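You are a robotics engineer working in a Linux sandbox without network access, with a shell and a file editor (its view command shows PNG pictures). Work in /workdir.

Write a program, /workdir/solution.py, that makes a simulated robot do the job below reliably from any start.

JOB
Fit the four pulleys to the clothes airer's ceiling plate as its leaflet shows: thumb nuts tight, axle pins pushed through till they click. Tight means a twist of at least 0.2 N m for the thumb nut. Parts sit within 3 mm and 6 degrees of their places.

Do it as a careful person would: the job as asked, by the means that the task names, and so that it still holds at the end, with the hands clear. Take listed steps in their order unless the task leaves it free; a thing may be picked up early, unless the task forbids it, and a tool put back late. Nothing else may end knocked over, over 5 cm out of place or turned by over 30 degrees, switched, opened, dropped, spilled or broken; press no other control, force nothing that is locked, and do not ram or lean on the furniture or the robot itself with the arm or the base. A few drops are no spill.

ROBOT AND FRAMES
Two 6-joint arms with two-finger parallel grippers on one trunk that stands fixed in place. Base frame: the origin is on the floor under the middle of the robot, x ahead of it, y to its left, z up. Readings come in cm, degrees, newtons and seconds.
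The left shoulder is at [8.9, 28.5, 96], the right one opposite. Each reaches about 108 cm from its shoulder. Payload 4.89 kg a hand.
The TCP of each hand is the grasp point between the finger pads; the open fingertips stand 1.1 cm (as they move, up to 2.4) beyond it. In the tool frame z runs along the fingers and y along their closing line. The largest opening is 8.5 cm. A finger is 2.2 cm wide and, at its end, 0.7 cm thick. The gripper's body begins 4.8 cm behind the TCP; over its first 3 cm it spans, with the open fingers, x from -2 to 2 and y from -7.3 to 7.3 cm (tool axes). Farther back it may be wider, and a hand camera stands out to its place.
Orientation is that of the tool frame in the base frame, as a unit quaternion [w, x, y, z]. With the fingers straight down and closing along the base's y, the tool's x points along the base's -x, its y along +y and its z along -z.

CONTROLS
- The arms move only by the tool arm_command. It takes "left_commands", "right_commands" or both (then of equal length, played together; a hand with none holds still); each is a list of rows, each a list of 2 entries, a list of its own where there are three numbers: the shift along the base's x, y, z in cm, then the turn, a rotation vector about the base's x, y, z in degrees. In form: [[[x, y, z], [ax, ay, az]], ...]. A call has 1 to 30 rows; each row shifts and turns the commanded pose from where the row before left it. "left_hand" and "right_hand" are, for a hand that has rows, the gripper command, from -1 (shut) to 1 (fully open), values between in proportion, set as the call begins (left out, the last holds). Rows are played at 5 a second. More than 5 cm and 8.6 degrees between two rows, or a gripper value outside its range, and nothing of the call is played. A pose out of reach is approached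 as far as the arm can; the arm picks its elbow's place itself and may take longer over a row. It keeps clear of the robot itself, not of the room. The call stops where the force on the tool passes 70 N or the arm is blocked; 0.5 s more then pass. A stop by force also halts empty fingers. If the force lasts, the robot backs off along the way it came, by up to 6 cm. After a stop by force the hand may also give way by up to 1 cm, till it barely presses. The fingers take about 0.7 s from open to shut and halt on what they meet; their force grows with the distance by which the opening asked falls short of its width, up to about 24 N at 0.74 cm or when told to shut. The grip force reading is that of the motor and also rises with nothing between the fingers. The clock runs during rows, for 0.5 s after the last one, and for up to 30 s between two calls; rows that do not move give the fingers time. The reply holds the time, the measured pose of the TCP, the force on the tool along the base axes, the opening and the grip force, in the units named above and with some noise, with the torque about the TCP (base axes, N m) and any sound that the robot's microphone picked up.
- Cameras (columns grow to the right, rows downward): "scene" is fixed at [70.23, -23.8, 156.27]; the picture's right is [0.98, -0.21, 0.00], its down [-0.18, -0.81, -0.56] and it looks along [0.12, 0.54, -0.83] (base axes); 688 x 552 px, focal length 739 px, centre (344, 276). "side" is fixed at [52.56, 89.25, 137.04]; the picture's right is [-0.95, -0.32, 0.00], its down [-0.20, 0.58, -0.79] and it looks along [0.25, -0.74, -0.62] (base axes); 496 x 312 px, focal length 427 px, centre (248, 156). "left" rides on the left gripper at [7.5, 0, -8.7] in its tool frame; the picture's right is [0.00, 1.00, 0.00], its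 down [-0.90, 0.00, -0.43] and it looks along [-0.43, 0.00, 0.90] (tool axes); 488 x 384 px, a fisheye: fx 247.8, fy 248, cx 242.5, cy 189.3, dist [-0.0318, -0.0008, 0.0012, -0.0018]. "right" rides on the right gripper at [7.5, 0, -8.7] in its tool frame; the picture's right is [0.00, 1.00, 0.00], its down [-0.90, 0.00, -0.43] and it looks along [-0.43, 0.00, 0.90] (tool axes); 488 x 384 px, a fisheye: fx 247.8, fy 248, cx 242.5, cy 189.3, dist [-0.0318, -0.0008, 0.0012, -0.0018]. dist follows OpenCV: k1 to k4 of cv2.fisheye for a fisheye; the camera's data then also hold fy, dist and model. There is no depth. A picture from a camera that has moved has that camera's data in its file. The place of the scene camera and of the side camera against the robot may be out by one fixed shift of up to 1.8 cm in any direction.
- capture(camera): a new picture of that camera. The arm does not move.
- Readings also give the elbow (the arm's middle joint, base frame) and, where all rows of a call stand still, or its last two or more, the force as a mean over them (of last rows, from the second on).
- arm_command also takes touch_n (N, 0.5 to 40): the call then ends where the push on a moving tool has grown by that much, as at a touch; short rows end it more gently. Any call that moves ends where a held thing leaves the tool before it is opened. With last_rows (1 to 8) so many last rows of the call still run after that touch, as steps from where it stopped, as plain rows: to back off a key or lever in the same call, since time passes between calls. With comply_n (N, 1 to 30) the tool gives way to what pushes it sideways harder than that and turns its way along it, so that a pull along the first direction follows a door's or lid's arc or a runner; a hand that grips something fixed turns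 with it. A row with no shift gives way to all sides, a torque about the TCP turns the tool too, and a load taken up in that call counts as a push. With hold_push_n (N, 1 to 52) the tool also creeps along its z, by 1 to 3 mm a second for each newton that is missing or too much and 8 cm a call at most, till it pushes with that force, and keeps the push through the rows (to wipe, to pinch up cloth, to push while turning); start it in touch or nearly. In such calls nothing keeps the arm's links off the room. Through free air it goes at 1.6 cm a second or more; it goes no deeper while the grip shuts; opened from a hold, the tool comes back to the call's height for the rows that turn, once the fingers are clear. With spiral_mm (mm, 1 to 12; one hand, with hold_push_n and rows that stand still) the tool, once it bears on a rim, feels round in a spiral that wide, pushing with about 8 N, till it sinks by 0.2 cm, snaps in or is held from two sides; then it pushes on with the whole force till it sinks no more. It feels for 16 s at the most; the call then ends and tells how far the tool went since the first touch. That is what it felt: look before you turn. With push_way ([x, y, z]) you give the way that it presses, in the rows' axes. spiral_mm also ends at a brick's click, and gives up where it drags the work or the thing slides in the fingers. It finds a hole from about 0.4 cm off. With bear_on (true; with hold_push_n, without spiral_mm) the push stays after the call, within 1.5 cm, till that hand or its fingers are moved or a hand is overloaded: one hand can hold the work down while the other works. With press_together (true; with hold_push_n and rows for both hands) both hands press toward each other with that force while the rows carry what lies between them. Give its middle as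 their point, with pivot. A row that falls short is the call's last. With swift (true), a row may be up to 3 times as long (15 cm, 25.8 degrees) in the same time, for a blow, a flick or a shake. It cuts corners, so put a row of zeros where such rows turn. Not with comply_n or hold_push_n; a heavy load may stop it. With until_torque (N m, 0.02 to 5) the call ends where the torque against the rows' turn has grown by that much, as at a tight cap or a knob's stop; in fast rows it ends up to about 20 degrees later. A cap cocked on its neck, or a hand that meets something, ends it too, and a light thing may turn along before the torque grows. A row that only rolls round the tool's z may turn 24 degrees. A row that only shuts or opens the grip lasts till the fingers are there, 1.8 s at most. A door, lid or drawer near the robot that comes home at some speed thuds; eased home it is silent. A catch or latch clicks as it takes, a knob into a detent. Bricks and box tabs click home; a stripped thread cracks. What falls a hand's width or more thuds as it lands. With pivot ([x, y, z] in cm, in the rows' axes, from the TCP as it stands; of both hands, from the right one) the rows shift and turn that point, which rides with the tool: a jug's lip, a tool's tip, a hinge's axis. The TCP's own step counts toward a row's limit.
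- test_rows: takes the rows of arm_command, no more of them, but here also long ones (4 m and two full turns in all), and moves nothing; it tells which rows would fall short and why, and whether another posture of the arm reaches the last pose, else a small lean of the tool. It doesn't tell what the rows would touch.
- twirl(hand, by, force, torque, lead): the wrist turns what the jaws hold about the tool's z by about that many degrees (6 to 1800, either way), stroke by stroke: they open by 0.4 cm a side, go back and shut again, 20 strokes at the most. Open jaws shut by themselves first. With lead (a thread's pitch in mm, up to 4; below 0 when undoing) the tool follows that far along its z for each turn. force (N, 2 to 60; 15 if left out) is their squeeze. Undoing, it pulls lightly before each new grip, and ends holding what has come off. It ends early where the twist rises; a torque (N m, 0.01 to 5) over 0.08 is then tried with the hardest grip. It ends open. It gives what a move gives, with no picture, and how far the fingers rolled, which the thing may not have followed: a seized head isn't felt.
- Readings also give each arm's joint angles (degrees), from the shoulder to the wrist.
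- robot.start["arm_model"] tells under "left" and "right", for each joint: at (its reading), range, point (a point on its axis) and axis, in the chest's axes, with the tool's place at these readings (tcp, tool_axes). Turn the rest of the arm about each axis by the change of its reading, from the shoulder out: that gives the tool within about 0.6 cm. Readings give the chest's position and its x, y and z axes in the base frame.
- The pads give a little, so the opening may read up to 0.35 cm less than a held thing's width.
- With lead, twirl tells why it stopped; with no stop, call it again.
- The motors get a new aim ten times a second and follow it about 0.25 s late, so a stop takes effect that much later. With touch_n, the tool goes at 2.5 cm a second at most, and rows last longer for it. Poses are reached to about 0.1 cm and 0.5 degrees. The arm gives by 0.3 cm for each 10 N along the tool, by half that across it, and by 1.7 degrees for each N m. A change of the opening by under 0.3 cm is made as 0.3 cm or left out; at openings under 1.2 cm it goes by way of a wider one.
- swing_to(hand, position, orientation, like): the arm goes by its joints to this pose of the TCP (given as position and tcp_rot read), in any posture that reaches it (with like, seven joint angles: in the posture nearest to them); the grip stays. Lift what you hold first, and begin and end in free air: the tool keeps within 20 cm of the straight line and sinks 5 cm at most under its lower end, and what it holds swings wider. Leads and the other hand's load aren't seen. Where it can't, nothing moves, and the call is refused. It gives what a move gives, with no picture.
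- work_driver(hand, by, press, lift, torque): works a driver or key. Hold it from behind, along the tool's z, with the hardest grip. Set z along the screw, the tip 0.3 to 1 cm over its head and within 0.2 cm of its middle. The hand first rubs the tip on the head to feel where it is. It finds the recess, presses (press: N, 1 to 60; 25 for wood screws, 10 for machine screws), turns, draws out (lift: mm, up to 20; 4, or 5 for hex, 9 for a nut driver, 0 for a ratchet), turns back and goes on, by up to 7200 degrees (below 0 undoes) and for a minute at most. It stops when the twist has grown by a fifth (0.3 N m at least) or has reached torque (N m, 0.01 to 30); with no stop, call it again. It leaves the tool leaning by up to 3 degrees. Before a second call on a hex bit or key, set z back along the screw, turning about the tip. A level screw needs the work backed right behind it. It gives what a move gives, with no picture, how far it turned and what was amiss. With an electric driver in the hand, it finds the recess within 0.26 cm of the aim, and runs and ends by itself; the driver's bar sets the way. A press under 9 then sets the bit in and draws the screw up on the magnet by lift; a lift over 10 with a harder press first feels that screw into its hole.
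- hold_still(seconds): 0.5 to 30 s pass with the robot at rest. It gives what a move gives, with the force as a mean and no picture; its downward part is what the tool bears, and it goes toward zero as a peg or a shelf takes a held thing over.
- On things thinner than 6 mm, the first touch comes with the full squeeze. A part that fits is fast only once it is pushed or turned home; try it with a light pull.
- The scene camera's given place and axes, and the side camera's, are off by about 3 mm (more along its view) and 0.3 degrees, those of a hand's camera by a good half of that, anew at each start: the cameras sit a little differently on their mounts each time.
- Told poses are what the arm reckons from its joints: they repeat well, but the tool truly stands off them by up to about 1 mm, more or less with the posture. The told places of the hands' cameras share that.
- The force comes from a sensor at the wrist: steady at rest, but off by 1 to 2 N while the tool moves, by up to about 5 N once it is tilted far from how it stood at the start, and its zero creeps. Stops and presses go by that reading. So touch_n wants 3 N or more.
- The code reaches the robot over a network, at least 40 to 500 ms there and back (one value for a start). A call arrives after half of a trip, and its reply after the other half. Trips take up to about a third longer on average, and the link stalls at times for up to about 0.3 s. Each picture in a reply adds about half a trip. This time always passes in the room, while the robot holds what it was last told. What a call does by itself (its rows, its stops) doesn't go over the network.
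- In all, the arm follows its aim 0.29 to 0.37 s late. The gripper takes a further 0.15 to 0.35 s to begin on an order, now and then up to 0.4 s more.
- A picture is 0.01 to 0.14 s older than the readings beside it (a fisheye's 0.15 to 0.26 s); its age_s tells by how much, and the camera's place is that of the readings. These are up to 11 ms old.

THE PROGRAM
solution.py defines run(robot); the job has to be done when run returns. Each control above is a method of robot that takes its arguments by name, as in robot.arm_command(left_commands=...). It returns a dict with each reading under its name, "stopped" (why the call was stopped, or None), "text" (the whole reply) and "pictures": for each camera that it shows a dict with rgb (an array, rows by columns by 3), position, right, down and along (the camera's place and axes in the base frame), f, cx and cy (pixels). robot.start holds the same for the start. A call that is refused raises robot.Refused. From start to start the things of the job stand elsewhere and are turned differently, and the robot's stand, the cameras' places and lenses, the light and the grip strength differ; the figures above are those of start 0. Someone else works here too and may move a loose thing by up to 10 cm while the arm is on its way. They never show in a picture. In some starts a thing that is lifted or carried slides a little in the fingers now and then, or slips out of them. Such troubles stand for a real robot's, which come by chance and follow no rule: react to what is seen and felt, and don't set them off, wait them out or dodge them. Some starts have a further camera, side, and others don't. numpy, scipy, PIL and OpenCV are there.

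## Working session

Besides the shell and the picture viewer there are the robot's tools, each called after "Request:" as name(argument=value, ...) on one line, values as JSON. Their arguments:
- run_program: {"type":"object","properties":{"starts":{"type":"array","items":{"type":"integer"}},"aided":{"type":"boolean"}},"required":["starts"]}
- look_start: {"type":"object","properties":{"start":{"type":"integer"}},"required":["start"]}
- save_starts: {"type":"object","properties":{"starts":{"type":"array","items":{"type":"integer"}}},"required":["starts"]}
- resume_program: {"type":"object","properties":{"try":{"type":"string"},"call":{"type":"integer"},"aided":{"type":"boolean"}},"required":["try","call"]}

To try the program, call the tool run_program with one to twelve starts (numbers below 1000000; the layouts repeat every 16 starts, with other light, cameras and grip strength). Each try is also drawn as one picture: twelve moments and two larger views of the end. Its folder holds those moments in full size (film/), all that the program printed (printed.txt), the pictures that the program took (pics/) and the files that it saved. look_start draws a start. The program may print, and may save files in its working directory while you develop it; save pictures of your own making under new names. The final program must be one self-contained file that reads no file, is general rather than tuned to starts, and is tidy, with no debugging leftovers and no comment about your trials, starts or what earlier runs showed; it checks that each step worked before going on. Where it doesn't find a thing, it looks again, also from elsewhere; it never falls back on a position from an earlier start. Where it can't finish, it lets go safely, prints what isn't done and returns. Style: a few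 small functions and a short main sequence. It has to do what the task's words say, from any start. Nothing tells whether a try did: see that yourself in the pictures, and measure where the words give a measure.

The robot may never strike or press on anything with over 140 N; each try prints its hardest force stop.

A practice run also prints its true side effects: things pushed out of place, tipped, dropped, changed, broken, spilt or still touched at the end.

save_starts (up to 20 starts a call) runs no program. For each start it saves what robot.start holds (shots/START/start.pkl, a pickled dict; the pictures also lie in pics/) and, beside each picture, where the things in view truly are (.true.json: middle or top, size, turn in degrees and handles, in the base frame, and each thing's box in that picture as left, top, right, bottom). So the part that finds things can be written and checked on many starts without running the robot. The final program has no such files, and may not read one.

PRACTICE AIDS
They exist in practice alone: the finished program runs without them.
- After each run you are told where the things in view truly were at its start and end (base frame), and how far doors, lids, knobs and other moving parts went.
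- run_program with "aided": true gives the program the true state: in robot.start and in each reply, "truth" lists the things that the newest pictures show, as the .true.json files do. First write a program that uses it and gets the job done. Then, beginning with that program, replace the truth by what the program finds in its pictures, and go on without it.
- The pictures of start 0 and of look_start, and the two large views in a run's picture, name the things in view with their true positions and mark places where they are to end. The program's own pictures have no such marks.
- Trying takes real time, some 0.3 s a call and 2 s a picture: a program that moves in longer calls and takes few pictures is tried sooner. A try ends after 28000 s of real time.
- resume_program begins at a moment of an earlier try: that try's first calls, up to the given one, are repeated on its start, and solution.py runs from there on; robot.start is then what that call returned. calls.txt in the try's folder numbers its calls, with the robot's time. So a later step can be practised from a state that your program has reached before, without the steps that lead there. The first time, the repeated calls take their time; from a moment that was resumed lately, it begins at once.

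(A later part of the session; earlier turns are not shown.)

Request:
run_program(starts=[412,413,414,415,416,418,419,420,421,425,426,437])

```text
start 412: the program ran to its end; ended at 1128 s after 620 calls; force stops 0; side effects: none; picture: runs/025_start412/film.png
truly, at the start (base frame, cm): ceiling plate middle [75.1, 21.3, 72.9], turned -87.0 degrees; pulley yoke middle [91.0, 34.7, 73.7], turned -84.0 degrees; pulley wheel middle [65.9, 42.8, 74.4], turned -79.0 degrees; pulley yoke middle [90.8, 27.2, 73.7], turned -70.0 degrees; pulley wheel middle [70.8, 43.7, 74.4], turned -79.0 degrees; pulley yoke middle [88.7, 19.3, 73.7], turned -77.0 degrees; pulley wheel middle [75.8, 44.7, 74.4], turned -79.0 degrees; pulley yoke middle [91.5, 9.5, 73.7], turned -92.0 degrees; pulley wheel middle [80.7, 45.6, 74.4], turned -79.0 degrees; thumb nut middle [61.6, 12.5, 72.7], turned 170.0 degrees; axle pin middle [63.0, 35.2, 73.5], turned -89.0 degrees; thumb nut middle [85.7, 1.0, 72.7], turned 47.0 degrees; axle pin middle [63.1, 30.2, 73.5], turned -89.0 degrees; thumb nut middle [63.7, 7.1, 72.7], turned 166.0 degrees; axle pin middle [63.1, 25.2, 73.5], turned -89.0 degrees; thumb nut middle [74.9, -2.6, 72.7], turned 180.0 degrees
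truly, at the end (base frame, cm): ceiling plate middle [75.2, 21.2, 72.9], turned -87.0 degrees; pulley yoke middle [74.7, 32.0, 74.1], turned -86.0 degrees; pulley wheel middle [72.7, 24.7, 74.9], turned -87.0 degrees; pulley yoke middle [75.5, 17.6, 74.1], turned -86.0 degrees; pulley wheel middle [72.2, 31.8, 74.9], turned -86.0 degrees; pulley yoke middle [75.2, 24.8, 74.1], turned -86.0 degrees; pulley wheel middle [73.0, 17.5, 74.9], turned -86.0 degrees; pulley yoke middle [76.0, 10.4, 74.1], turned -86.0 degrees; pulley wheel middle [73.4, 10.2, 74.9], turned -85.0 degrees; thumb nut middle [78.1, 10.6, 73.4], turned -170.0 degrees; axle pin middle [73.0, 10.2, 75.0], turned -86.0 degrees; thumb nut middle [77.3, 24.9, 73.4], turned 62.0 degrees; axle pin middle [71.8, 31.8, 75.0], turned -86.0 degrees; thumb nut middle [76.9, 32.1, 73.4], turned -176.0 degrees; axle pin middle [72.3, 24.7, 75.0], turned -87.0 degrees; thumb nut middle [77.7, 17.7, 73.4], turned -162.0 degrees
While trying to screw thumb nut 1 on: the fingers missed the thumb nut.
END 1127.7

start 413: the program ran to its end; ended at 1179 s after 604 calls; force stops 0; side effects: none; picture: runs/025_start413/film.png
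truly, at the start (base frame, cm): ceiling plate middle [81.3, 17.5, 72.9], turned -90.0 degrees; pulley yoke middle [92.4, 28.6, 73.7], turned -95.0 degrees; pulley wheel middle [67.0, 39.6, 74.4], turned -85.0 degrees; pulley yoke middle [93.9, 21.5, 73.7], turned -105.0 degrees; pulley wheel middle [71.9, 40.1, 74.4], turned -85.0 degrees; pulley yoke middle [94.8, 14.7, 73.7], turned -76.0 degrees; pulley wheel middle [76.9, 40.5, 74.4], turned -85.0 degrees; pulley yoke middle [91.8, 5.2, 73.7], turned -95.0 degrees; pulley wheel middle [81.9, 41.0, 74.4], turned -85.0 degrees; thumb nut middle [73.2, 4.1, 72.7], turned 89.0 degrees; axle pin middle [67.9, 26.9, 73.5], turned -94.0 degrees; thumb nut middle [68.4, -1.3, 72.7], turned 91.0 degrees; axle pin middle [67.5, 22.0, 73.5], turned -94.0 degrees; thumb nut middle [73.6, 13.3, 72.7], turned -32.0 degrees; axle pin middle [67.2, 17.0, 73.5], turned -94.0 degrees; thumb nut middle [81.7, -6.6, 72.7], turned -60.0 degrees
truly, at the end (base frame, cm): ceiling plate middle [81.5, 17.6, 72.9], turned -90.0 degrees; pulley yoke middle [81.7, 6.8, 74.1], turned -89.0 degrees; pulley wheel middle [79.2, 6.8, 74.9], turned -89.0 degrees; pulley yoke middle [81.6, 28.5, 74.1], turned -89.0 degrees; pulley wheel middle [79.1, 14.0, 74.9], turned -90.0 degrees; pulley yoke middle [81.7, 21.2, 74.1], turned -90.0 degrees; pulley wheel middle [79.1, 28.4, 74.9], turned -89.0 degrees; pulley yoke middle [81.6, 14.1, 74.1], turned -90.0 degrees; pulley wheel middle [79.1, 21.1, 74.9], turned -90.0 degrees; thumb nut middle [83.7, 21.2, 73.4], turned 101.0 degrees; axle pin middle [78.7, 28.4, 75.0], turned -89.0 degrees; thumb nut middle [83.8, 6.8, 73.4], turned 107.0 degrees; axle pin middle [78.7, 21.1, 75.0], turned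 -90.0 degrees; thumb nut middle [83.7, 28.4, 73.4], turned -25.0 degrees; axle pin middle [78.8, 6.8, 75.0], turned -89.0 degrees; thumb nut middle [83.8, 14.0, 73.4], turned -48.0 degrees
While trying to set yoke 1: the fingers missed the yoke.
END 1179.0

start 414: the program ran to its end; ended at 1328 s after 602 calls; force stops 0; side effects: none; picture: runs/025_start414/film.png
truly, at the start (base frame, cm): ceiling plate middle [78.0, 23.2, 72.9], turned -90.0 degrees; pulley yoke middle [88.0, 33.3, 73.7], turned -90.0 degrees; pulley wheel middle [67.7, 46.4, 74.4], turned -96.0 degrees; pulley yoke middle [87.7, 26.9, 73.7], turned -89.0 degrees; pulley wheel middle [72.6, 45.8, 74.4], turned -96.0 degrees; pulley yoke middle [88.0, 18.9, 73.7], turned -90.0 degrees; pulley wheel middle [77.6, 45.3, 74.4], turned -96.0 degrees; pulley yoke middle [78.0, 4.1, 73.7], turned -91.0 degrees; pulley wheel middle [82.6, 44.7, 74.4], turned -96.0 degrees; thumb nut middle [68.4, 11.2, 72.7], turned 123.0 degrees; axle pin middle [59.3, 28.5, 73.5], turned -85.0 degrees; thumb nut middle [62.5, 1.0, 72.7], turned 174.0 degrees; axle pin middle [59.8, 23.5, 73.5], turned -85.0 degrees; thumb nut middle [88.6, 5.0, 72.7], turned -94.0 degrees; axle pin middle [60.2, 18.6, 73.5], turned -85.0 degrees; thumb nut middle [67.3, 27.6, 72.7], turned 9.0 degrees
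truly, at the end (base frame, cm): ceiling plate middle [78.0, 22.8, 72.9], turned -90.0 degrees; pulley yoke middle [78.1, 33.6, 74.1], turned -89.0 degrees; pulley wheel middle [75.8, 11.9, 74.9], turned -89.0 degrees; pulley yoke middle [78.3, 26.4, 74.1], turned -90.0 degrees; pulley wheel middle [75.7, 19.2, 74.9], turned -90.0 degrees; pulley yoke middle [78.2, 19.2, 74.1], turned -90.0 degrees; pulley wheel middle [75.6, 33.5, 74.9], turned -89.0 degrees; pulley yoke middle [78.3, 11.9, 74.1], turned -90.0 degrees; pulley wheel middle [75.7, 26.4, 74.9], turned -90.0 degrees; thumb nut middle [80.3, 26.4, 73.4], turned 131.0 degrees; axle pin middle [75.2, 33.5, 75.0], turned -89.0 degrees; thumb nut middle [80.4, 12.0, 73.4], turned -167.0 degrees; axle pin middle [75.3, 26.4, 75.0], turned -90.0 degrees; thumb nut middle [80.4, 19.2, 73.4], turned -94.0 degrees; axle pin middle [75.3, 19.2, 75.0], turned -90.0 degrees; thumb nut middle [80.3, 33.6, 73.4], turned 1.0 degrees
END 1328.2

start 415: the program ran to its end; ended at 1325 s after 661 calls; force stops 0; side effects: none; picture: runs/025_start415/film.png
truly, at the start (base frame, cm): ceiling plate middle [74.9, 21.6, 72.9], turned -91.0 degrees; pulley yoke middle [90.5, 37.7, 73.7], turned -103.0 degrees; pulley wheel middle [66.5, 46.9, 74.4], turned -98.0 degrees; pulley yoke middle [90.6, 25.5, 73.7], turned -77.0 degrees; pulley wheel middle [71.5, 46.2, 74.4], turned -98.0 degrees; pulley yoke middle [85.3, 18.7, 73.7], turned -103.0 degrees; pulley wheel middle [76.4, 45.6, 74.4], turned -98.0 degrees; pulley yoke middle [92.7, 10.2, 73.7], turned -87.0 degrees; pulley wheel middle [81.4, 44.9, 74.4], turned -98.0 degrees; thumb nut middle [64.7, 4.6, 72.7], turned 155.0 degrees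; axle pin middle [66.3, 36.4, 73.5], turned -95.0 degrees; thumb nut middle [89.7, 5.6, 72.7], turned -4.0 degrees; axle pin middle [65.8, 31.4, 73.5], turned -95.0 degrees; thumb nut middle [74.9, -1.2, 72.7], turned 27.0 degrees; axle pin middle [65.4, 26.4, 73.5], turned -95.0 degrees; thumb nut middle [61.5, 12.3, 72.7], turned 137.0 degrees
truly, at the end (base frame, cm): ceiling plate middle [75.3, 21.4, 72.9], turned -91.0 degrees; pulley yoke middle [75.8, 32.3, 74.1], turned -91.0 degrees; pulley wheel middle [72.7, 10.7, 74.9], turned -92.0 degrees; pulley yoke middle [75.4, 17.8, 74.1], turned -92.0 degrees; pulley wheel middle [73.0, 25.1, 74.9], turned -92.0 degrees; pulley yoke middle [75.5, 25.1, 74.1], turned -92.0 degrees; pulley wheel middle [73.3, 32.3, 74.9], turned -91.0 degrees; pulley yoke middle [75.2, 10.6, 74.1], turned -92.0 degrees; pulley wheel middle [72.9, 17.9, 74.9], turned -92.0 degrees; thumb nut middle [77.5, 17.8, 73.4], turned 174.0 degrees; axle pin middle [72.3, 10.7, 75.0], turned -91.0 degrees; thumb nut middle [77.7, 25.0, 73.4], turned 0.0 degrees; axle pin middle [72.9, 32.3, 75.0], turned -92.0 degrees; thumb nut middle [77.3, 10.6, 73.4], turned 39.0 degrees; axle pin middle [72.6, 25.2, 75.0], turned -92.0 degrees; thumb nut middle [77.9, 32.2, 73.4], turned 146.0 degrees
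END 1324.6

start 416: the program ran to its end; ended at 1265 s after 668 calls; force stops 0; side effects: none; picture: runs/025_start416/film.png
truly, at the start (base frame, cm): ceiling plate middle [78.5, 26.3, 72.9], turned -86.0 degrees; pulley yoke middle [93.1, 42.5, 73.7], turned -67.0 degrees; pulley wheel middle [69.9, 47.8, 74.4], turned -92.0 degrees; pulley yoke middle [94.8, 31.6, 73.7], turned -120.0 degrees; pulley wheel middle [74.9, 47.6, 74.4], turned -92.0 degrees; pulley yoke middle [93.7, 24.6, 73.7], turned -96.0 degrees; pulley wheel middle [79.9, 47.4, 74.4], turned -92.0 degrees; pulley yoke middle [97.0, 17.8, 73.7], turned -110.0 degrees; pulley wheel middle [84.9, 47.3, 74.4], turned -92.0 degrees; thumb nut middle [88.0, 10.5, 72.7], turned 164.0 degrees; axle pin middle [65.4, 37.0, 73.5], turned -88.0 degrees; thumb nut middle [102.0, 10.6, 72.7], turned -117.0 degrees; axle pin middle [65.5, 32.0, 73.5], turned -88.0 degrees; thumb nut middle [69.7, 6.0, 72.7], turned -36.0 degrees; axle pin middle [65.7, 27.0, 73.5], turned -88.0 degrees; thumb nut middle [75.6, 6.5, 72.7], turned 133.0 degrees
truly, at the end (base frame, cm): ceiling plate middle [78.8, 25.9, 72.9], turned -86.0 degrees; pulley yoke middle [78.3, 36.7, 74.1], turned -86.0 degrees; pulley wheel middle [77.2, 14.9, 74.9], turned -86.0 degrees; pulley yoke middle [79.7, 15.1, 74.1], turned -86.0 degrees; pulley wheel middle [75.7, 36.5, 74.9], turned -86.0 degrees; pulley yoke middle [78.8, 29.5, 74.1], turned -86.0 degrees; pulley wheel middle [76.4, 29.3, 74.9], turned -86.0 degrees; pulley yoke middle [79.3, 22.3, 74.1], turned -86.0 degrees; pulley wheel middle [76.7, 22.2, 74.9], turned -86.0 degrees; thumb nut middle [80.4, 36.8, 73.4], turned 178.0 degrees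; axle pin middle [75.3, 36.5, 75.0], turned -86.0 degrees; thumb nut middle [81.9, 15.3, 73.4], turned -113.0 degrees; axle pin middle [76.8, 14.9, 75.0], turned -86.0 degrees; thumb nut middle [81.4, 22.4, 73.4], turned -25.0 degrees; axle pin middle [75.9, 29.3, 75.0], turned -86.0 degrees; thumb nut middle [80.9, 29.6, 73.4], turned 152.0 degrees
While trying to set yoke 1: the fingers missed the yoke.
END 1264.5

start 418: the program ran to its end; ended at 1197 s after 639 calls; force stops 0; side effects: none; picture: runs/025_start418/film.png
truly, at the start (base frame, cm): ceiling plate middle [82.5, 18.5, 72.9], turned -89.0 degrees; pulley yoke middle [95.8, 26.5, 73.7], turned -99.0 degrees; pulley wheel middle [70.7, 38.9, 74.4], turned -83.0 degrees; pulley yoke middle [93.9, 19.7, 73.7], turned -77.0 degrees; pulley wheel middle [75.7, 39.6, 74.4], turned -83.0 degrees; pulley yoke middle [94.9, 12.6, 73.7], turned -86.0 degrees; pulley wheel middle [80.7, 40.2, 74.4], turned -83.0 degrees; pulley yoke middle [97.4, 4.6, 73.7], turned -81.0 degrees; pulley wheel middle [85.6, 40.9, 74.4], turned -83.0 degrees; thumb nut middle [72.3, -0.2, 72.7], turned 32.0 degrees; axle pin middle [68.1, 25.0, 73.5], turned -90.0 degrees; thumb nut middle [62.0, 13.3, 72.7], turned -133.0 degrees; axle pin middle [68.1, 20.0, 73.5], turned -90.0 degrees; thumb nut middle [96.4, -2.3, 72.7], turned 19.0 degrees; axle pin middle [68.1, 15.0, 73.5], turned -90.0 degrees; thumb nut middle [74.4, 16.8, 72.7], turned -71.0 degrees
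truly, at the end (base frame, cm): ceiling plate middle [82.6, 18.5, 72.9], turned -89.0 degrees; pulley yoke middle [82.6, 29.3, 74.1], turned -88.0 degrees; pulley wheel middle [80.3, 14.8, 74.9], turned -89.0 degrees; pulley yoke middle [82.7, 22.1, 74.1], turned -88.0 degrees; pulley wheel middle [80.2, 22.0, 74.9], turned -88.0 degrees; pulley yoke middle [82.8, 14.8, 74.1], turned -89.0 degrees; pulley wheel middle [80.0, 29.2, 74.9], turned -88.0 degrees; pulley yoke middle [83.0, 7.6, 74.1], turned -88.0 degrees; pulley wheel middle [80.5, 7.6, 74.9], turned -89.0 degrees; thumb nut middle [84.9, 14.9, 73.4], turned 44.0 degrees; axle pin middle [79.6, 29.1, 75.0], turned -88.0 degrees; thumb nut middle [84.8, 22.1, 73.4], turned -125.0 degrees; axle pin middle [79.8, 22.0, 75.0], turned -88.0 degrees; thumb nut middle [85.1, 7.7, 73.4], turned 27.0 degrees; axle pin middle [79.9, 14.8, 75.0], turned -89.0 degrees; thumb nut middle [84.6, 29.3, 73.4], turned -64.0 degrees
END 1196.8

start 419: the program ran to its end; ended at 1484 s after 753 calls; force stops 0; side effects: none; picture: runs/025_start419/film.png
truly, at the start (base frame, cm): ceiling plate middle [86.3, 17.5, 72.9], turned -90.0 degrees; pulley yoke middle [98.2, 30.1, 73.7], turned -98.0 degrees; pulley wheel middle [83.4, 38.2, 74.4], turned -89.0 degrees; pulley yoke middle [96.1, 21.2, 73.7], turned -77.0 degrees; pulley wheel middle [88.4, 38.3, 74.4], turned -89.0 degrees; pulley yoke middle [98.8, 15.6, 73.7], turned -89.0 degrees; pulley wheel middle [93.4, 38.3, 74.4], turned -89.0 degrees; pulley yoke middle [97.0, 2.0, 73.7], turned -101.0 degrees; pulley wheel middle [98.4, 38.4, 74.4], turned -89.0 degrees; thumb nut middle [79.4, -2.6, 72.7], turned -119.0 degrees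; axle pin middle [74.8, 27.6, 73.5], turned -82.0 degrees; thumb nut middle [77.6, 5.2, 72.7], turned -53.0 degrees; axle pin middle [75.5, 22.6, 73.5], turned -82.0 degrees; thumb nut middle [70.6, -1.3, 72.7], turned -2.0 degrees; axle pin middle [76.2, 17.6, 73.5], turned -82.0 degrees; thumb nut middle [68.6, 7.0, 72.7], turned 124.0 degrees
truly, at the end (base frame, cm): ceiling plate middle [86.4, 17.3, 72.9], turned -90.0 degrees; pulley yoke middle [86.7, 28.1, 74.1], turned -90.0 degrees; pulley wheel middle [84.1, 28.2, 74.9], turned -90.0 degrees; pulley yoke middle [86.6, 20.9, 74.1], turned -91.0 degrees; pulley wheel middle [84.1, 20.9, 74.9], turned -91.0 degrees; pulley yoke middle [86.6, 13.7, 74.1], turned -90.0 degrees; pulley wheel middle [84.1, 13.8, 74.9], turned -90.0 degrees; pulley yoke middle [86.6, 6.5, 74.1], turned -90.0 degrees; pulley wheel middle [84.1, 6.5, 74.9], turned -90.0 degrees; thumb nut middle [88.7, 13.7, 73.4], turned -98.0 degrees; axle pin middle [83.7, 28.2, 75.0], turned -90.0 degrees; thumb nut middle [88.8, 28.1, 73.4], turned -43.0 degrees; axle pin middle [83.7, 20.9, 75.0], turned -91.0 degrees; thumb nut middle [88.7, 6.5, 73.4], turned 12.0 degrees; axle pin middle [83.7, 6.5, 75.0], turned -90.0 degrees; thumb nut middle [88.7, 20.9, 73.4], turned 133.0 degrees
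While trying to set yoke 1: the fingers missed the yoke.
While trying to set yoke 4: the part slipped out of the fingers.
END 1483.5

start 420: the program ran to its end; ended at 1152 s after 593 calls; force stops 0; side effects: none; picture: runs/025_start420/film.png
truly, at the start (base frame, cm): ceiling plate middle [80.0, 17.7, 72.9], turned -86.0 degrees; pulley yoke middle [92.1, 35.0, 73.7], turned -81.0 degrees; pulley wheel middle [68.7, 41.0, 74.4], turned -96.0 degrees; pulley yoke middle [90.8, 20.7, 73.7], turned -85.0 degrees; pulley wheel middle [73.6, 40.4, 74.4], turned -96.0 degrees; pulley yoke middle [93.6, 14.6, 73.7], turned -89.0 degrees; pulley wheel middle [78.6, 39.9, 74.4], turned -96.0 degrees; pulley yoke middle [91.6, 3.4, 73.7], turned -70.0 degrees; pulley wheel middle [83.6, 39.3, 74.4], turned -96.0 degrees; thumb nut middle [70.4, -3.7, 72.7], turned -116.0 degrees; axle pin middle [69.5, 32.2, 73.5], turned -104.0 degrees; thumb nut middle [62.4, 4.4, 72.7], turned 4.0 degrees; axle pin middle [68.3, 27.4, 73.5], turned -104.0 degrees; thumb nut middle [68.5, 3.5, 72.7], turned -130.0 degrees; axle pin middle [67.1, 22.5, 73.5], turned -104.0 degrees; thumb nut middle [81.1, -1.9, 72.7], turned -104.0 degrees
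truly, at the end (base frame, cm): ceiling plate middle [80.3, 17.9, 72.9], turned -86.0 degrees; pulley yoke middle [81.2, 7.1, 74.1], turned -86.0 degrees; pulley wheel middle [78.7, 7.0, 74.9], turned -86.0 degrees; pulley yoke middle [79.7, 28.6, 74.1], turned -86.0 degrees; pulley wheel middle [78.1, 14.1, 74.9], turned -86.0 degrees; pulley yoke middle [80.2, 21.4, 74.1], turned -86.0 degrees; pulley wheel middle [77.2, 28.5, 74.9], turned -86.0 degrees; pulley yoke middle [80.7, 14.3, 74.1], turned -86.0 degrees; pulley wheel middle [77.7, 21.3, 74.9], turned -86.0 degrees; thumb nut middle [82.8, 14.5, 73.4], turned -97.0 degrees; axle pin middle [78.3, 6.9, 75.0], turned -86.0 degrees; thumb nut middle [83.3, 7.3, 73.4], turned 19.0 degrees; axle pin middle [76.8, 28.4, 75.0], turned -86.0 degrees; thumb nut middle [81.8, 28.8, 73.4], turned -115.0 degrees; axle pin middle [77.3, 21.2, 75.0], turned -86.0 degrees; thumb nut middle [82.3, 21.6, 73.4], turned -83.0 degrees
END 1152.2

start 421: the program ran to its end; ended at 1359 s after 637 calls; force stops 0; side effects: none; picture: runs/025_start421/film.png
truly, at the start (base frame, cm): ceiling plate middle [81.1, 11.6, 72.9], turned 92.0 degrees; pulley yoke middle [96.4, 28.0, 73.7], turned -108.0 degrees; pulley wheel middle [72.7, 40.9, 74.4], turned -95.0 degrees; pulley yoke middle [82.1, 32.5, 73.7], turned -100.0 degrees; pulley wheel middle [77.6, 40.4, 74.4], turned -95.0 degrees; pulley yoke middle [93.5, 12.8, 73.7], turned -104.0 degrees; pulley wheel middle [82.6, 40.0, 74.4], turned -95.0 degrees; pulley yoke middle [92.7, 7.2, 73.7], turned -87.0 degrees; pulley wheel middle [87.6, 39.5, 74.4], turned -95.0 degrees; thumb nut middle [67.7, -2.0, 72.7], turned -20.0 degrees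; axle pin middle [69.5, 31.9, 73.5], turned -93.0 degrees; thumb nut middle [68.4, 8.8, 72.7], turned -176.0 degrees; axle pin middle [69.2, 26.9, 73.5], turned -93.0 degrees; thumb nut middle [104.6, -3.9, 72.7], turned -136.0 degrees; axle pin middle [68.9, 21.9, 73.5], turned -93.0 degrees; thumb nut middle [98.5, -2.6, 72.7], turned 134.0 degrees
truly, at the end (base frame, cm): ceiling plate middle [80.4, 11.6, 72.9], turned 94.0 degrees; pulley yoke middle [80.9, 0.8, 74.1], turned 94.0 degrees; pulley wheel middle [83.3, 0.9, 74.9], turned -86.0 degrees; pulley yoke middle [79.5, 22.3, 74.1], turned 94.0 degrees; pulley wheel middle [83.0, 8.1, 74.9], turned -87.0 degrees; pulley yoke middle [80.0, 15.1, 74.1], turned 94.0 degrees; pulley wheel middle [82.0, 22.5, 74.9], turned -86.0 degrees; pulley yoke middle [80.4, 7.9, 74.1], turned 93.0 degrees; pulley wheel middle [82.5, 15.3, 74.9], turned -86.0 degrees; thumb nut middle [77.8, 15.0, 73.4], turned 4.0 degrees; axle pin middle [83.8, 1.0, 75.0], turned 94.0 degrees; thumb nut middle [77.4, 22.2, 73.4], turned -163.0 degrees; axle pin middle [83.4, 8.1, 75.0], turned 93.0 degrees; thumb nut middle [78.8, 0.7, 73.4], turned -106.0 degrees; axle pin middle [82.9, 15.3, 75.0], turned 94.0 degrees; thumb nut middle [78.3, 7.9, 73.4], turned 154.0 degrees
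While trying to fit axle pin 2: the axle pin is out of reach.
END 1358.8

start 425: the program ran to its end; ended at 1212 s after 633 calls; force stops 0; side effects: none; picture: runs/025_start425/film.png
truly, at the start (base frame, cm): ceiling plate middle [75.4, 23.6, 72.9], turned -79.0 degrees; pulley yoke middle [92.1, 35.5, 73.7], turned -81.0 degrees; pulley wheel middle [68.7, 45.4, 74.4], turned -90.0 degrees; pulley yoke middle [91.5, 27.4, 73.7], turned -118.0 degrees; pulley wheel middle [73.7, 45.4, 74.4], turned -90.0 degrees; pulley yoke middle [88.9, 18.3, 73.7], turned -99.0 degrees; pulley wheel middle [78.7, 45.4, 74.4], turned -90.0 degrees; pulley yoke middle [88.0, 11.7, 73.7], turned -90.0 degrees; pulley wheel middle [83.7, 45.5, 74.4], turned -90.0 degrees; thumb nut middle [68.9, -0.1, 72.7], turned -10.0 degrees; axle pin middle [61.7, 34.2, 73.5], turned -89.0 degrees; thumb nut middle [60.7, 14.0, 72.7], turned 17.0 degrees; axle pin middle [61.8, 29.2, 73.5], turned -89.0 degrees; thumb nut middle [85.9, 4.1, 72.7], turned 170.0 degrees; axle pin middle [61.9, 24.2, 73.5], turned -89.0 degrees; thumb nut middle [64.0, 4.3, 72.7], turned -178.0 degrees
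truly, at the end (base frame, cm): ceiling plate middle [76.1, 23.7, 72.9], turned -92.0 degrees; pulley yoke middle [76.6, 34.4, 74.1], turned -91.0 degrees; pulley wheel middle [73.6, 20.2, 74.9], turned -92.0 degrees; pulley yoke middle [76.4, 27.3, 74.1], turned -92.0 degrees; pulley wheel middle [74.1, 34.5, 74.9], turned -91.0 degrees; pulley yoke middle [76.0, 12.9, 74.1], turned -92.0 degrees; pulley wheel middle [73.9, 27.3, 74.9], turned -92.0 degrees; pulley yoke middle [76.2, 20.1, 74.1], turned -92.0 degrees; pulley wheel middle [73.4, 13.0, 74.9], turned -92.0 degrees; thumb nut middle [78.1, 12.8, 73.4], turned -16.0 degrees; axle pin middle [73.7, 34.5, 75.0], turned -91.0 degrees; thumb nut middle [78.8, 34.4, 73.4], turned 18.0 degrees; axle pin middle [73.5, 27.4, 75.0], turned -92.0 degrees; thumb nut middle [78.5, 27.2, 73.4], turned 178.0 degrees; axle pin middle [73.0, 13.0, 75.0], turned -92.0 degrees; thumb nut middle [78.3, 20.0, 73.4], turned -165.0 degrees
While trying to set yoke 2: the fingers missed the yoke.
END 1212.0

start 426: the program ran to its end; ended at 1242 s after 625 calls; force stops 0; side effects: none; picture: runs/025_start426/film.png
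truly, at the start (base frame, cm): ceiling plate middle [71.7, 17.9, 72.9], turned -91.0 degrees; pulley yoke middle [86.4, 28.4, 73.7], turned -70.0 degrees; pulley wheel middle [59.5, 38.6, 74.4], turned -86.0 degrees; pulley yoke middle [85.7, 20.4, 73.7], turned -120.0 degrees; pulley wheel middle [64.5, 39.0, 74.4], turned -86.0 degrees; pulley yoke middle [83.9, 12.5, 73.7], turned -82.0 degrees; pulley wheel middle [69.5, 39.3, 74.4], turned -86.0 degrees; pulley yoke middle [81.8, 6.1, 73.7], turned -86.0 degrees; pulley wheel middle [74.5, 39.7, 74.4], turned -86.0 degrees; thumb nut middle [57.9, 0.3, 72.7], turned -171.0 degrees; axle pin middle [59.8, 24.3, 73.5], turned -78.0 degrees; thumb nut middle [62.7, -0.1, 72.7], turned -6.0 degrees; axle pin middle [60.8, 19.4, 73.5], turned -78.0 degrees; thumb nut middle [62.9, -5.4, 72.7], turned 113.0 degrees; axle pin middle [61.9, 14.5, 73.5], turned -78.0 degrees; thumb nut middle [83.9, -3.1, 72.7], turned -90.0 degrees
truly, at the end (base frame, cm): ceiling plate middle [71.8, 17.8, 72.9], turned -91.0 degrees; pulley yoke middle [72.1, 28.6, 74.1], turned -90.0 degrees; pulley wheel middle [69.4, 7.0, 74.9], turned -90.0 degrees; pulley yoke middle [72.0, 21.4, 74.1], turned -91.0 degrees; pulley wheel middle [69.5, 21.5, 74.9], turned -91.0 degrees; pulley yoke middle [72.0, 14.2, 74.1], turned -90.0 degrees; pulley wheel middle [69.6, 28.6, 74.9], turned -90.0 degrees; pulley yoke middle [71.9, 7.0, 74.1], turned -90.0 degrees; pulley wheel middle [69.4, 14.2, 74.9], turned -90.0 degrees; thumb nut middle [74.1, 14.2, 73.4], turned -155.0 degrees; axle pin middle [69.2, 28.6, 75.0], turned -90.0 degrees; thumb nut middle [74.3, 28.6, 73.4], turned 11.0 degrees; axle pin middle [69.1, 21.5, 75.0],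 turned -91.0 degrees; thumb nut middle [74.0, 7.0, 73.4], turned 131.0 degrees; axle pin middle [69.0, 14.2, 75.0], turned -90.0 degrees; thumb nut middle [74.2, 21.4, 73.4], turned -74.0 degrees
END 1242.1

start 437: the program ran to its end; ended at 840 s after 308 calls; force stops 0; side effects: none; picture: runs/025_start437/film.png
truly, at the start (base frame, cm): ceiling plate middle [81.1, 11.6, 72.9], turned 92.0 degrees; pulley yoke middle [96.4, 28.0, 73.7], turned -108.0 degrees; pulley wheel middle [72.7, 40.9, 74.4], turned -95.0 degrees; pulley yoke middle [82.1, 32.5, 73.7], turned -100.0 degrees; pulley wheel middle [77.6, 40.4, 74.4], turned -95.0 degrees; pulley yoke middle [93.5, 12.8, 73.7], turned -104.0 degrees; pulley wheel middle [82.6, 40.0, 74.4], turned -95.0 degrees; pulley yoke middle [92.7, 7.2, 73.7], turned -87.0 degrees; pulley wheel middle [87.6, 39.5, 74.4], turned -95.0 degrees; thumb nut middle [67.7, -2.0, 72.7], turned -20.0 degrees; axle pin middle [69.5, 31.9, 73.5], turned -93.0 degrees; thumb nut middle [68.4, 8.8, 72.7], turned -176.0 degrees; axle pin middle [69.2, 26.9, 73.5], turned -93.0 degrees; thumb nut middle [104.6, -3.9, 72.7], turned -136.0 degrees; axle pin middle [68.9, 21.9, 73.5], turned -93.0 degrees; thumb nut middle [98.5, -2.6, 72.7], turned 134.0 degrees
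truly, at the end (base frame, cm): ceiling plate middle [81.0, 11.7, 72.9], turned 92.0 degrees; pulley yoke middle [81.2, 0.9, 74.1], turned 92.0 degrees; pulley wheel middle [72.7, 40.9, 74.4], turned -95.0 degrees; pulley yoke middle [80.4, 22.5, 74.1], turned 92.0 degrees; pulley wheel middle [77.6, 40.4, 74.4], turned -95.0 degrees; pulley yoke middle [80.7, 15.3, 74.1], turned 92.0 degrees; pulley wheel middle [82.6, 40.0, 74.4], turned -95.0 degrees; pulley yoke middle [81.0, 8.0, 74.1], turned 92.0 degrees; pulley wheel middle [87.6, 39.5, 74.4], turned -95.0 degrees; thumb nut middle [78.6, 15.2, 73.4], turned 11.0 degrees; axle pin middle [69.5, 31.9, 73.5], turned -93.0 degrees; thumb nut middle [78.3, 22.4, 73.4], turned -160.0 degrees; axle pin middle [69.2, 26.9, 73.5], turned -93.0 degrees; thumb nut middle [105.1, -3.6, 72.7], turned -154.0 degrees; axle pin middle [68.9, 21.9, 73.5], turned -93.0 degrees; thumb nut middle [78.9, 8.0, 73.4], turned 157.0 degrees
While trying to set yoke 1: the part slipped out of the fingers.
While trying to screw thumb nut 4 on: the part slipped out of the fingers.
While trying to screw thumb nut 4 on: the thumb nut is out of reach.
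While trying to screw thumb nut 4 on: the thumb nut cannot be got at.
While trying to screw thumb nut 4 on: the thumb nut cannot be got at.
While trying to screw thumb nut 4 on: the thumb nut cannot be got at.
Not done: screw thumb nut 4 on, tighten thumb nut 1, tighten thumb nut 2, tighten thumb nut 3, tighten thumb nut 4, free the plate, set wheel 1, set wheel 2, set wheel 3, set wheel 4, fit axle pin 1, fit axle pin 2, fit axle pin 3, fit axle pin 4
END 840.0
```

```bash
cd /workdir; grep -A40 "STEP screw thumb nut 4" runs/025_start437/log.txt | head -40 | cut -c1-190; echo; grep -E " plate \[|STEP|SETBACK|STOPPED|search|move|take|lower" runs/025_start425/log.txt | head -50 | cut -c1-170; echo; grep -B6 -A12 SETBACK runs/025_start421/log.txt | cut -c1-170
```

```text
  670.0 # 274 STEP screw thumb nut 4 on
  712.0 # 278   spot thumb nut [104.64  -3.99  72.74] -0.00 1.90
  712.0 # 278 move right [104.64  -3.99  72.74] [0. 0. 1.] to [92.75 -0.02 72.74] [0. 0. 1.] -133.09 [ 32.86 -30.74   0.  ]
  730.9 # 282 take thumb nut [103.97  -4.38  74.67] -150.00 [ 22.5  -38.97   0.  ] [-0.04  0.09 -0.01] [-1.3  0.2  0. ]
  732.6 # 283   width 2.52 2.52
  734.3 # 284    STOPPED stopped in row 3 (right hand): the held thing left the tool; the commanded pose is now the measured one 
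  734.3 # 284 SETBACK screw thumb nut 4 on the part slipped out of the fingers
  734.3 # 284 STEP screw thumb nut 4 on
  757.2 # 294 search thumb nut [104.62  -3.96  74.77] 8 3 1.26 [105.23  -3.65  72.75] [ 0.02 -0.01  1.  ]
  774.5 # 300 search thumb nut [105.23  -3.65  72.75] 2.50 3 1.25 [105.21  -3.66  72.77] [ 0.03 -0.01  1.  ]
  822.3 # 304   spot thumb nut [105.17  -3.7   72.74] 0.00 1.95
  822.3 # 304 SETBACK screw thumb nut 4 on the thumb nut is out of reach
  822.3 # 304 STEP screw thumb nut 4 on
  840.0 # 308 SETBACK screw thumb nut 4 on the thumb nut cannot be got at
  840.0 # 308 STEP screw thumb nut 4 on
  840.0 # 308 SETBACK screw thumb nut 4 on the thumb nut cannot be got at
  840.0 # 308 STEP screw thumb nut 4 on
  840.0 # 308 SETBACK screw thumb nut 4 on the thumb nut cannot be got at

    0.0 #   0 STEP find the plate and the parts
   25.3 #  17 STEP set yoke 1
   46.0 #  23 take yoke [89.65 35.07 75.59] 8.84 [ 0. -0.  0.] [-0.03 -0.05  0.03] [0.2 0.1 0.3]
   52.2 #  27 plate [75.42 23.63 72.29] 10.43 1.00
   55.2 #  29   lower [ 0.03 -0.01  1.39] [-0.4 -0.4 -0.1] True
   56.2 #  30   lower [ 0.04 -0.01  1.19] [ 0.  -0.8  0.2] False
   57.2 #  31   lower [ 0.05 -0.03  0.94] [-0.2 -0.7 -0.5] False
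   58.2 #  32   lower [-0.03 -0.09  0.7 ] [-0.1 -0.9 -0.1] False
   59.2 #  33   lower [-0.02 -0.08  0.47] [-0.2 -0.6  0.2] False
   60.2 #  34   lower [-0.04 -0.07  0.22] [ 0.2 -0.3  0.2] False
   61.1 #  35   lower [-0.02 -0.08 -0.  ] [ 0.3 -0.8 -0.3] False
   63.9 #  38 plate [75.4  23.63 72.29] 10.52 1.00
   63.9 #  38 STEP set yoke 2
   71.1 #  42 take yoke [86.49 18.74 75.59] -8.71 [ 0. -0.  0.] [-0.    0.    0.03] [ 0.  -0.2  0.2]
   72.8 #  43 SETBACK set yoke 2 the fingers missed the yoke
   72.8 #  43 STEP set yoke 2
   84.8 #  51 search yoke [88.94 18.36 73.59] 8 3 0.68 [94.58 18.76 73.69] [ 0.01 -0.03  1.  ]
  101.9 #  57 search yoke [94.58 18.76 73.69] 2.50 3 0.83 [94.59 18.78 73.68] [0.01 0.   1.  ]
  116.3 #  63 take yoke [89.28 28.64 75.59] -28.41 [ 0. -0.  0.] [-0.    0.02  0.01] [-0.1  0.2  0.1]
  122.3 #  67 plate [75.39 23.61 72.29] 10.46 0.96
  127.7 #  70   lower [ 0.05 -0.01  0.  ] [ 0.4 -0.5  1.3] True
  130.7 #  73 plate [75.44 23.67 72.29] 10.55 0.92
  130.7 #  73 STEP set yoke 3
  139.1 #  78 take yoke [85.56 11.71 75.59] -0.03 [ 0. -0.  0.] [-0.01 -0.03  0.03] [ 0.7 -0.4 -0.1]
  144.8 #  82 plate [75.36 23.62 72.29] 10.68 0.89
  148.8 #  84   lower [-0.01 -0.03 -0.01] [0.  0.1 3.5] False
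  151.7 #  87 plate [75.38 23.62 72.29] 10.72 0.90
  151.7 #  87 STEP set yoke 4
  159.3 #  92 take yoke [92.21 19.19 75.59] -11.19 [ 0. -0.  0.] [ 0.04 -0.02  0.04] [0.5 0.  0.1]
  165.5 #  96 plate [75.33 23.62 72.29] 10.46 0.74
  170.6 # 100   lower [-0.03  0.01  1.73] [ 0.4 -0.4 -0.5] True
  171.6 # 101   lower [-0.03  0.01  1.47] [ 1.3 -0.4  0.5] False
  172.6 # 102   lower [-0.02  0.01  1.23] [ 1.  -0.2  0.3] False
  173.6 # 103   lower [ 0.03 -0.05  1.06] [-0.1  0.   0. ] False
  174.5 # 104   lower [ 0.05 -0.06  0.82] [0.1 0.2 0.3] False
  175.5 # 105   lower [ 0.06 -0.04  0.6 ] [-0.3  0.1 -0.2] False
  176.5 # 106   lower [ 0.06 -0.05  0.34] [ 0.   0.1 -0.3] False
  177.5 # 107   lower [ 0.05 -0.04  0.27] [-0.1  0.4  3.2] False
  178.5 # 108   lower [ 0.04 -0.04  0.24] [-1.6  0.5  6.4] False
  179.4 # 109   lower [ 0.03 -0.02  0.24] [ 1.6 -1.2  4.2] False
  180.4 # 110   lower [ 0.04 -0.04  0.23] [-1.8 -0.1  6.9] False
  183.8 # 113 plate [75.37 23.64 72.29] 10.40 0.87
  183.8 # 113 STEP screw thumb nut 1 on
  192.6 # 119 take thumb nut [60.62 14.02 74.59] -24.99 [ 0. -0.  0.] [ 0.01 -0.07 -0.01] [ 0.   0.  -0.1]
  199.6 # 123 plate [75.32 23.64 72.29] 10.29 1.00
  203.1 # 125   lower [-0.02 -0.   -0.06] [0.1 0.  0.5] True
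  206.1 # 128 plate [75.35 23.63 72.29] 10.29 0.97
  207.5 # 130 plate [75.36 23.63 72.29] 10.28 0.97
  303.5 # 162 plate [75.39 23.37 72.29] 10.57 1.00
  303.5 # 162 STEP screw thumb nut 2 on

 1057.6 # 462    HEARD : snap
 1057.6 # 462   squeeze 3.16 40.6 [-6.9  3.6  7. ]
 1059.0 # 463   squeeze 3.16 40.9 [-4.1  3.4  6.8]
 1063.0 # 465 STEP fit axle pin 2
 1064.5 # 467 plate [80.48 11.59 72.46] -176.78 0.92
 1074.4 # 471   spot axle pin [68.03 31.92 73.56] -3.05 1.49
 1074.4 # 471 SETBACK fit axle pin 2 the axle pin is out of reach
 1074.4 # 471 STEP fit axle pin 2
 1090.8 # 477   spot axle pin [67.45 21.94 73.56] -3.24 1.89
 1090.8 # 477 move left [67.45 21.94 73.56] [0. 0. 1.] to [75.49 30.03 72.75] [0. 0. 1.] 93.22 [ 0. -0.  0.]
 1095.5 # 479 take axle pin [67.15 21.95 75.39] -3.24 [ 0. -0.  0.] [ 0.05 -0.02 -0.03] [-0.2  1.1 -0.4]
 1097.3 # 480   width 1.36 1.37
 1098.7 # 481 carry 0 0 0 0 0 1 1 1 1 1 0 0 0
 1112.8 # 488 plate [80.41 11.53 72.46] -176.85 0.96
 1119.7 # 491 hold [ 0.05 -0.01 -0.04] [0.1 0.3 0.8]
 1124.9 # 495   hold [ 0.   -0.05 -0.06] [-2.  -0.9 38.7]
 1128.5 # 497 plate [80.49 11.49 72.46] -176.82 0.95
 1131.6 # 500   spot axle pin [75.53 30.09 72.75] 92.77 1.61
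 1138.4 # 504 take axle pin [75.55 29.79 74.58] -87.23 [ 0. -0.  0.] [-0.04  0.07  0.07] [0.2 0.8 0.6]
```

```bash
cd /workdir; grep -E " plate \[|STEP|SETBACK|STOPPED|search|move|hold|HEARD|twist" runs/025_start425/log.txt | awk 'NR>22' | cut -c1-130 | awk '/plate \[/{split($0,a,"]"); split(a[2],b," "); if (p=="" || (b[1]-p)^2>0.25) print; p=b[1]; next} /STEP/{print}' | head -60; python dev/sum.py 025 | sed 's/np.float64//g'
```

```text
  303.5 # 162 STEP screw thumb nut 2 on
  319.1 # 171 plate [75.4  23.31 72.29] 10.59 0.86
  430.0 # 215 STEP screw thumb nut 3 on
  554.8 # 266 plate [75.81 17.34 72.29] -1.89 0.80
  554.8 # 266 STEP screw thumb nut 4 on
  679.5 # 319 STEP tighten thumb nut 1
  723.1 # 340 STEP tighten thumb nut 2
  750.7 # 351 STEP tighten thumb nut 3
  774.8 # 360 STEP tighten thumb nut 4
  799.8 # 370 STEP free the plate
  808.5 # 374 STEP set wheel 1
  833.8 # 390 STEP set wheel 2
  856.7 # 406 STEP set wheel 3
  882.0 # 423 STEP set wheel 4
  905.5 # 437 STEP fit axle pin 1
  988.3 # 491 STEP fit axle pin 2
 1049.0 # 532 STEP fit axle pin 3
 1135.6 # 586 STEP fit axle pin 4
412 plate min 0.79 placed [(0.58), (0.97), (0.82)] held [(0.96), (0.71), (0.7), (0.5)] grip 43.7 w [3.16, 3.13, 3.16, 3.13] snaps 4 [] pin [13, 21, 14, 13] lower [1, 1, 1, 1, 3, 1, 1, 1, 1, 1, 1, 1]
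     .30T-29 .30T-31 .30T-17 .30T-22
413 plate min 0.76 placed [(0.88), (0.77), (1.0)] held [(0.91), (0.57), (0.82), (0.56)] grip 44.1 w [3.17, 3.17, 3.17, 3.17] snaps 4 [] pin [13, 13, 14, 13] lower [1, 1, 8, 3, 1, 1, 3, 1, 1, 1, 1, 1]
     .30T-24 .30T-19 .30T-19 .30T-14
414 plate min 0.79 placed [(0.92), (0.9), (0.95)] held [(0.91), (0.65), (0.85), (0.5)] grip 36.9 w [3.16, 3.16, 3.16, 3.16] snaps 4 [] pin [14, 17, 14, 15] lower [1, 1, 1, 1, 3, 3, 6, 1, 1, 1, 1, 1]
     .30T-29 .30T-20 .30F-30 .28T-5 .30T-18
415 plate min 0.79 placed [(0.87), (0.9), (0.82)] held [(0.91), (0.67), (0.73), (0.58)] grip 22.9 w [3.17, 3.17, 3.17, 3.17] snaps 4 [] pin [13, 14, 13, 12] lower [1, 1, 1, 1, 3, 4, 3, 3, 3, 1, 1, 1]
     .30F-34 .28T-7 .30F-49 .28F-30 .25F-32 .23T-3 .30F-30 .28F-36 .25T-7 .30F-43 .28F-35 .25T-23
416 plate min 0.78 placed [(0.8), (0.96), (0.82)] held [(0.91), (0.71), (0.85), (0.5)] grip 27.2 w [3.17, 3.59, 3.17, 3.17] snaps 4 [] pin [15, 15, 13, 14] lower [1, 9, 1, 1, 1, 1, 3, 4, 1, 1, 1, 1]
     .30T-10 .30F-30 .28F-30 .25T-5 .30F-30 .28F-30 .25T-3 .30F-30 .28F-30 .25F-30 .23T-3
418 plate min 0.79 placed [(0.77), (0.89), (0.91)] held [(0.91), (0.64), (0.81), (0.56)] grip 32.8 w [3.15, 3.15, 3.15, 3.15] snaps 4 [] pin [14, 15, 14, 14] lower [3, 1, 1, 8, 1, 4, 1, 5, 9, 1, 1, 1]
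     .30F-35 .28T-6 .30F-30 .28T-6 .30T-17 .30F-35 .28T-5
419 plate min 0.72 placed [(0.59), (0.87), (0.71)] held [(0.86), (0.62), (0.67), (0.5)] grip 24.7 w [3.17, 3.17, 3.17, 3.17] snaps 4 [] pin [14, 14, 16, 13] lower [1, 1, 1, 1, 4, 3, 1, 3, 1, 1, 4, 1]
     .30F-30 .28F-36 .25T-16 .30F-30 .28F-40 .25F-31 .23T-19 .30F-30 .28T-11 .30F-40 .28F-30 .25T-21
420 plate min 0.70 placed [(0.55), (0.9), (0.86)] held [(0.96), (0.57), (0.7), (0.47)] grip 39.8 w [3.17, 3.17, 3.12, 3.12] snaps 4 [] pin [14, 15, 14, 13] lower [1, 1, 1, 1, 1, 1, 3, 3, 1, 1, 16, 1]
     .30T-28 .30T-27 .30T-14 .30T-15
421 plate min 0.72 placed [(0.55), (0.89), (0.86)] held [(0.4), (0.57), (0.65), (0.56)] grip 40.9 w [3.16, 3.16, 3.16, 3.6] snaps 4 [] pin [13, 13, 15, 13] lower [6, 1, 1, 1, 1, 1, 1, 1, 1, 1, 1, 1]
     .30T-16 .30T-29 .30T-30 .30T-19
425 plate min 0.71 placed [(0.81), (0.93), (0.91)] held [(0.89), (0.62), (0.71), (0.62)] grip 40.4 w [3.16, 3.16, 3.16, 3.16] snaps 4 [] pin [15, 15, 14, 12] lower [7, 1, 1, 11, 1, 4, 1, 3, 1, 1, 1, 1]
     .30T-11 .30T-30 .30T-14 .30T-14
426 plate min 0.79 placed [(0.73), (0.94), (0.91)] held [(0.91), (0.67), (0.68), (0.47)] grip 32.6 w [3.16, 3.16, 3.16, 3.16] snaps 4 [] pin [14, 23, 15, 14] lower [1, 1, 1, 7, 3, 1, 1, 1, 1, 1, 1, 1]
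     .30T-19 .30T-15 .30F-30 .28T-4 .30T-19
437 plate min 0.57 placed [(0.58), (0.86)] held [(0.43), (0.68)] grip  w [] snaps 0 [] pin [] lower [1, 1, 1, 1, 1, 1, 1]
     
```

```bash
cd /workdir; awk '/STEP screw thumb nut 3/,/STEP tighten thumb nut 1/' runs/025_start425/log.txt | cut -c1-150 | head -64
```

```text
  430.0 # 215 STEP screw thumb nut 3 on
  432.6 # 217   spot thumb nut [68.82 -0.08 72.59] 5.02 1.87
  432.6 # 217   spot thumb nut [64.01  4.32 72.59] 5.02 1.75
  437.2 # 220 take thumb nut [64.01  4.32 74.59] -34.98 [ 0. -0.  0.] [-0.06  0.01  0.02] [ 0.   0.2 -0.2]
  438.8 # 221   width 2.56 2.51
  440.2 # 222 carry 0 0 0 0 0 2 2 2 2 2 2 1
  443.6 # 224 plate [75.34 23.39 72.29] 10.87 0.87
  443.6 # 224 held thumb nut [0.04 0.05 0.  ] 0.74
  449.5 # 228   lower [-0.03 -0.04 -0.02] [ 0.3 -0.3  1.7] True
  452.5 # 231 plate [75.32 23.33 72.29] 10.80 0.95
  452.5 # 231 placed thumb nut [-0.08 -0.    0.  ] 0.97
  453.9 # 233 plate [75.35 23.37 72.29] 10.86 0.93
  453.9 # 233   nut [ 0.05  0.8   0.03  0.83 -0.03  0.83]
  460.3 # 237   pinch [78.31 20.25 75.35] [-1.1  0.5  0.3] 2.52
  464.4 # 239   pinch [78.3  20.22 75.35] [-0.7 -1.9  0.2] 2.52
  468.2 # 240   stroke 324.70 True [78.32 20.22 75.27] [ 0.2 -0.6  2.8] [0.06 0.03 0.03]
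  474.6 # 242   pinch [78.25 20.23 75.35] [-0.4 -1.4  0.1] 2.52
  478.4 # 243   stroke 649.70 True [78.28 20.18 75.25] [-2.4 -2.3  2.9] [0.13 0.03 0.04]
  485.1 # 245   pinch [78.26 20.24 75.31] [-0.2 -1.3  0.1] 2.56
  488.9 # 246   stroke 974.10 True [78.26 20.19 75.22] [-2.2 -1.8  1.9] [-0.09  0.15  0.04]
  495.7 # 248   pinch [78.23 20.21 75.3 ] [-2.  -2.5  0.7] 2.56
  499.6 # 249   stroke 1245.20 False [78.38 20.33 75.25] [3.2 4.  0.1] [ 0.1  -0.15 -0.01]
  506.0 # 251   pinch [78.28 20.31 75.39] [1.5 4.1 0.9] 2.6
  514.1 # 253   stroke 1570.30 True [78.13 20.18 75.3 ] [-3.1  3.2  0.5] [-0.13 -0.07  0.05]
  520.9 # 255   pinch [78.24 20.17 75.47] [0.5 1.5 0.4] 2.6
  525.5 # 256   stroke 1894.90 True [78.22 20.19 75.39] [1.5 2.2 0.4] [-0.04 -0.03  0.04]
  531.8 # 258   pinch [78.22 20.17 75.51] [0.6 1.4 0.2] 2.56
  538.5 # 259   stroke 2175.70 False [78.21 20.19 75.43] [-0.9 -0.2  0.1] [ 0.08 -0.06 -0.08]
  544.7 # 261   pinch [78.19 20.19 75.31] [ 0.1 -0.6  0.4] 2.6
  545.7 # 262   stroke 2179.00 False [78.19 20.19 75.31] [-0.1 -0.2  0.3] [ 0.04 -0.05 -0.1 ]
  554.8 # 266 plate [75.81 17.34 72.29] -1.89 0.80
  554.8 # 266   nut [0.6 0.  0.3 0.  0.  0. ]
  554.8 # 266 STEP screw thumb nut 4 on
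  557.4 # 268   spot thumb nut [68.8  -0.02 72.59] -0.00 1.86
  561.0 # 270 take thumb nut [68.8  -0.02 74.59] -30.00 [ 0. -0.  0.] [ 0.06 -0.01  0.07] [ 0.5 -0.3  0.6]
  562.5 # 271   width 2.56 2.52
  563.9 # 272 carry 0 1 2 2 2 2 1
  566.3 # 274 plate [76.01 23.89 72.29] -1.84 0.95
  566.3 # 274 carry 0 0 0 0 0
  568.6 # 276 plate [76.01 23.87 72.29] -1.88 1.00
  568.6 # 276 held thumb nut [-0.01  0.06  0.  ] 0.62
  571.7 # 278   lower [-0.    0.02  0.48] [-0.4  0.1 -0.1] True
  572.7 # 279   lower [-0.01  0.02  0.47] [-1.8  0.3  3.5] False
  573.7 # 280   lower [-0.05  0.03 -0.01] [-2.   0.4 -2.1] False
  576.8 # 283 plate [76.07 23.86 72.29] -1.82 0.99
  576.8 # 283 placed thumb nut [-0.06  0.    0.  ] 0.97
  578.3 # 285 plate [76.06 23.88 72.29] -1.76 0.98
  578.3 # 285   nut [0.1  0.83 0.1  0.87 0.03 0.9 ]
  587.0 # 291   pinch [78.1  13.01 75.36] [-0.5  0.7  0.2] 2.48
  591.3 # 293   pinch [78.05 13.01 75.36] [-0.4 -0.8  0.1] 2.52
  595.5 # 294   stroke 324.40 True [78.05 12.99 75.27] [-2.5 -3.   2.5] [0.08 0.   0.04]
  602.5 # 296   pinch [78.06 12.97 75.32] [-1.6 -2.8  0.2] 2.56
  606.3 # 297   stroke 649.00 True [78.09 12.98 75.23] [-1.8  1.7  2.1] [0.07 0.04 0.05]
  612.8 # 299   pinch [78.13 12.83 75.35] [-0.7 -1.1  0.2] 2.56
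  617.0 # 300   stroke 973.70 True [78.17 12.89 75.24] [1.1 1.8 2. ] [ 0.04 -0.08  0.04]
  623.4 # 302   pinch [78.11 12.87 75.35] [ 0.  -0.3  0.3] 2.6
  628.9 # 303   stroke 1298.10 True [78.15 12.88 75.24] [0.2 0.1 2.8] [ 0.01 -0.02  0.03]
  635.4 # 305   pinch [78.09 12.86 75.35] [-0.1 -0.6  0.4] 2.56
  639.2 # 306   stroke 1622.20 True [78.1  12.86 75.27] [0.  0.3 2.7] [-0.06 -0.05  0.03]
  645.7 # 308   pinch [78.09 12.83 75.32] [ 0.  -2.4 -0.3] 2.52
  651.1 # 309   stroke 1946.70 True [78.1  12.84 75.25] [-2.4 -1.8  2. ] [ 0.   -0.05  0.04]
  657.7 # 311   pinch [78.13 12.86 75.32] [-1.  -0.9  0.1] 2.52
  663.4 # 312   stroke 2179.80 False [78.1  12.83 75.27] [-0.9  0.  -0.1] [ 0.03 -0.02 -0.11]
  669.1 # 314   pinch [78.12 12.87 75.38] [-0.2 -0.7  0.7] 2.6
```

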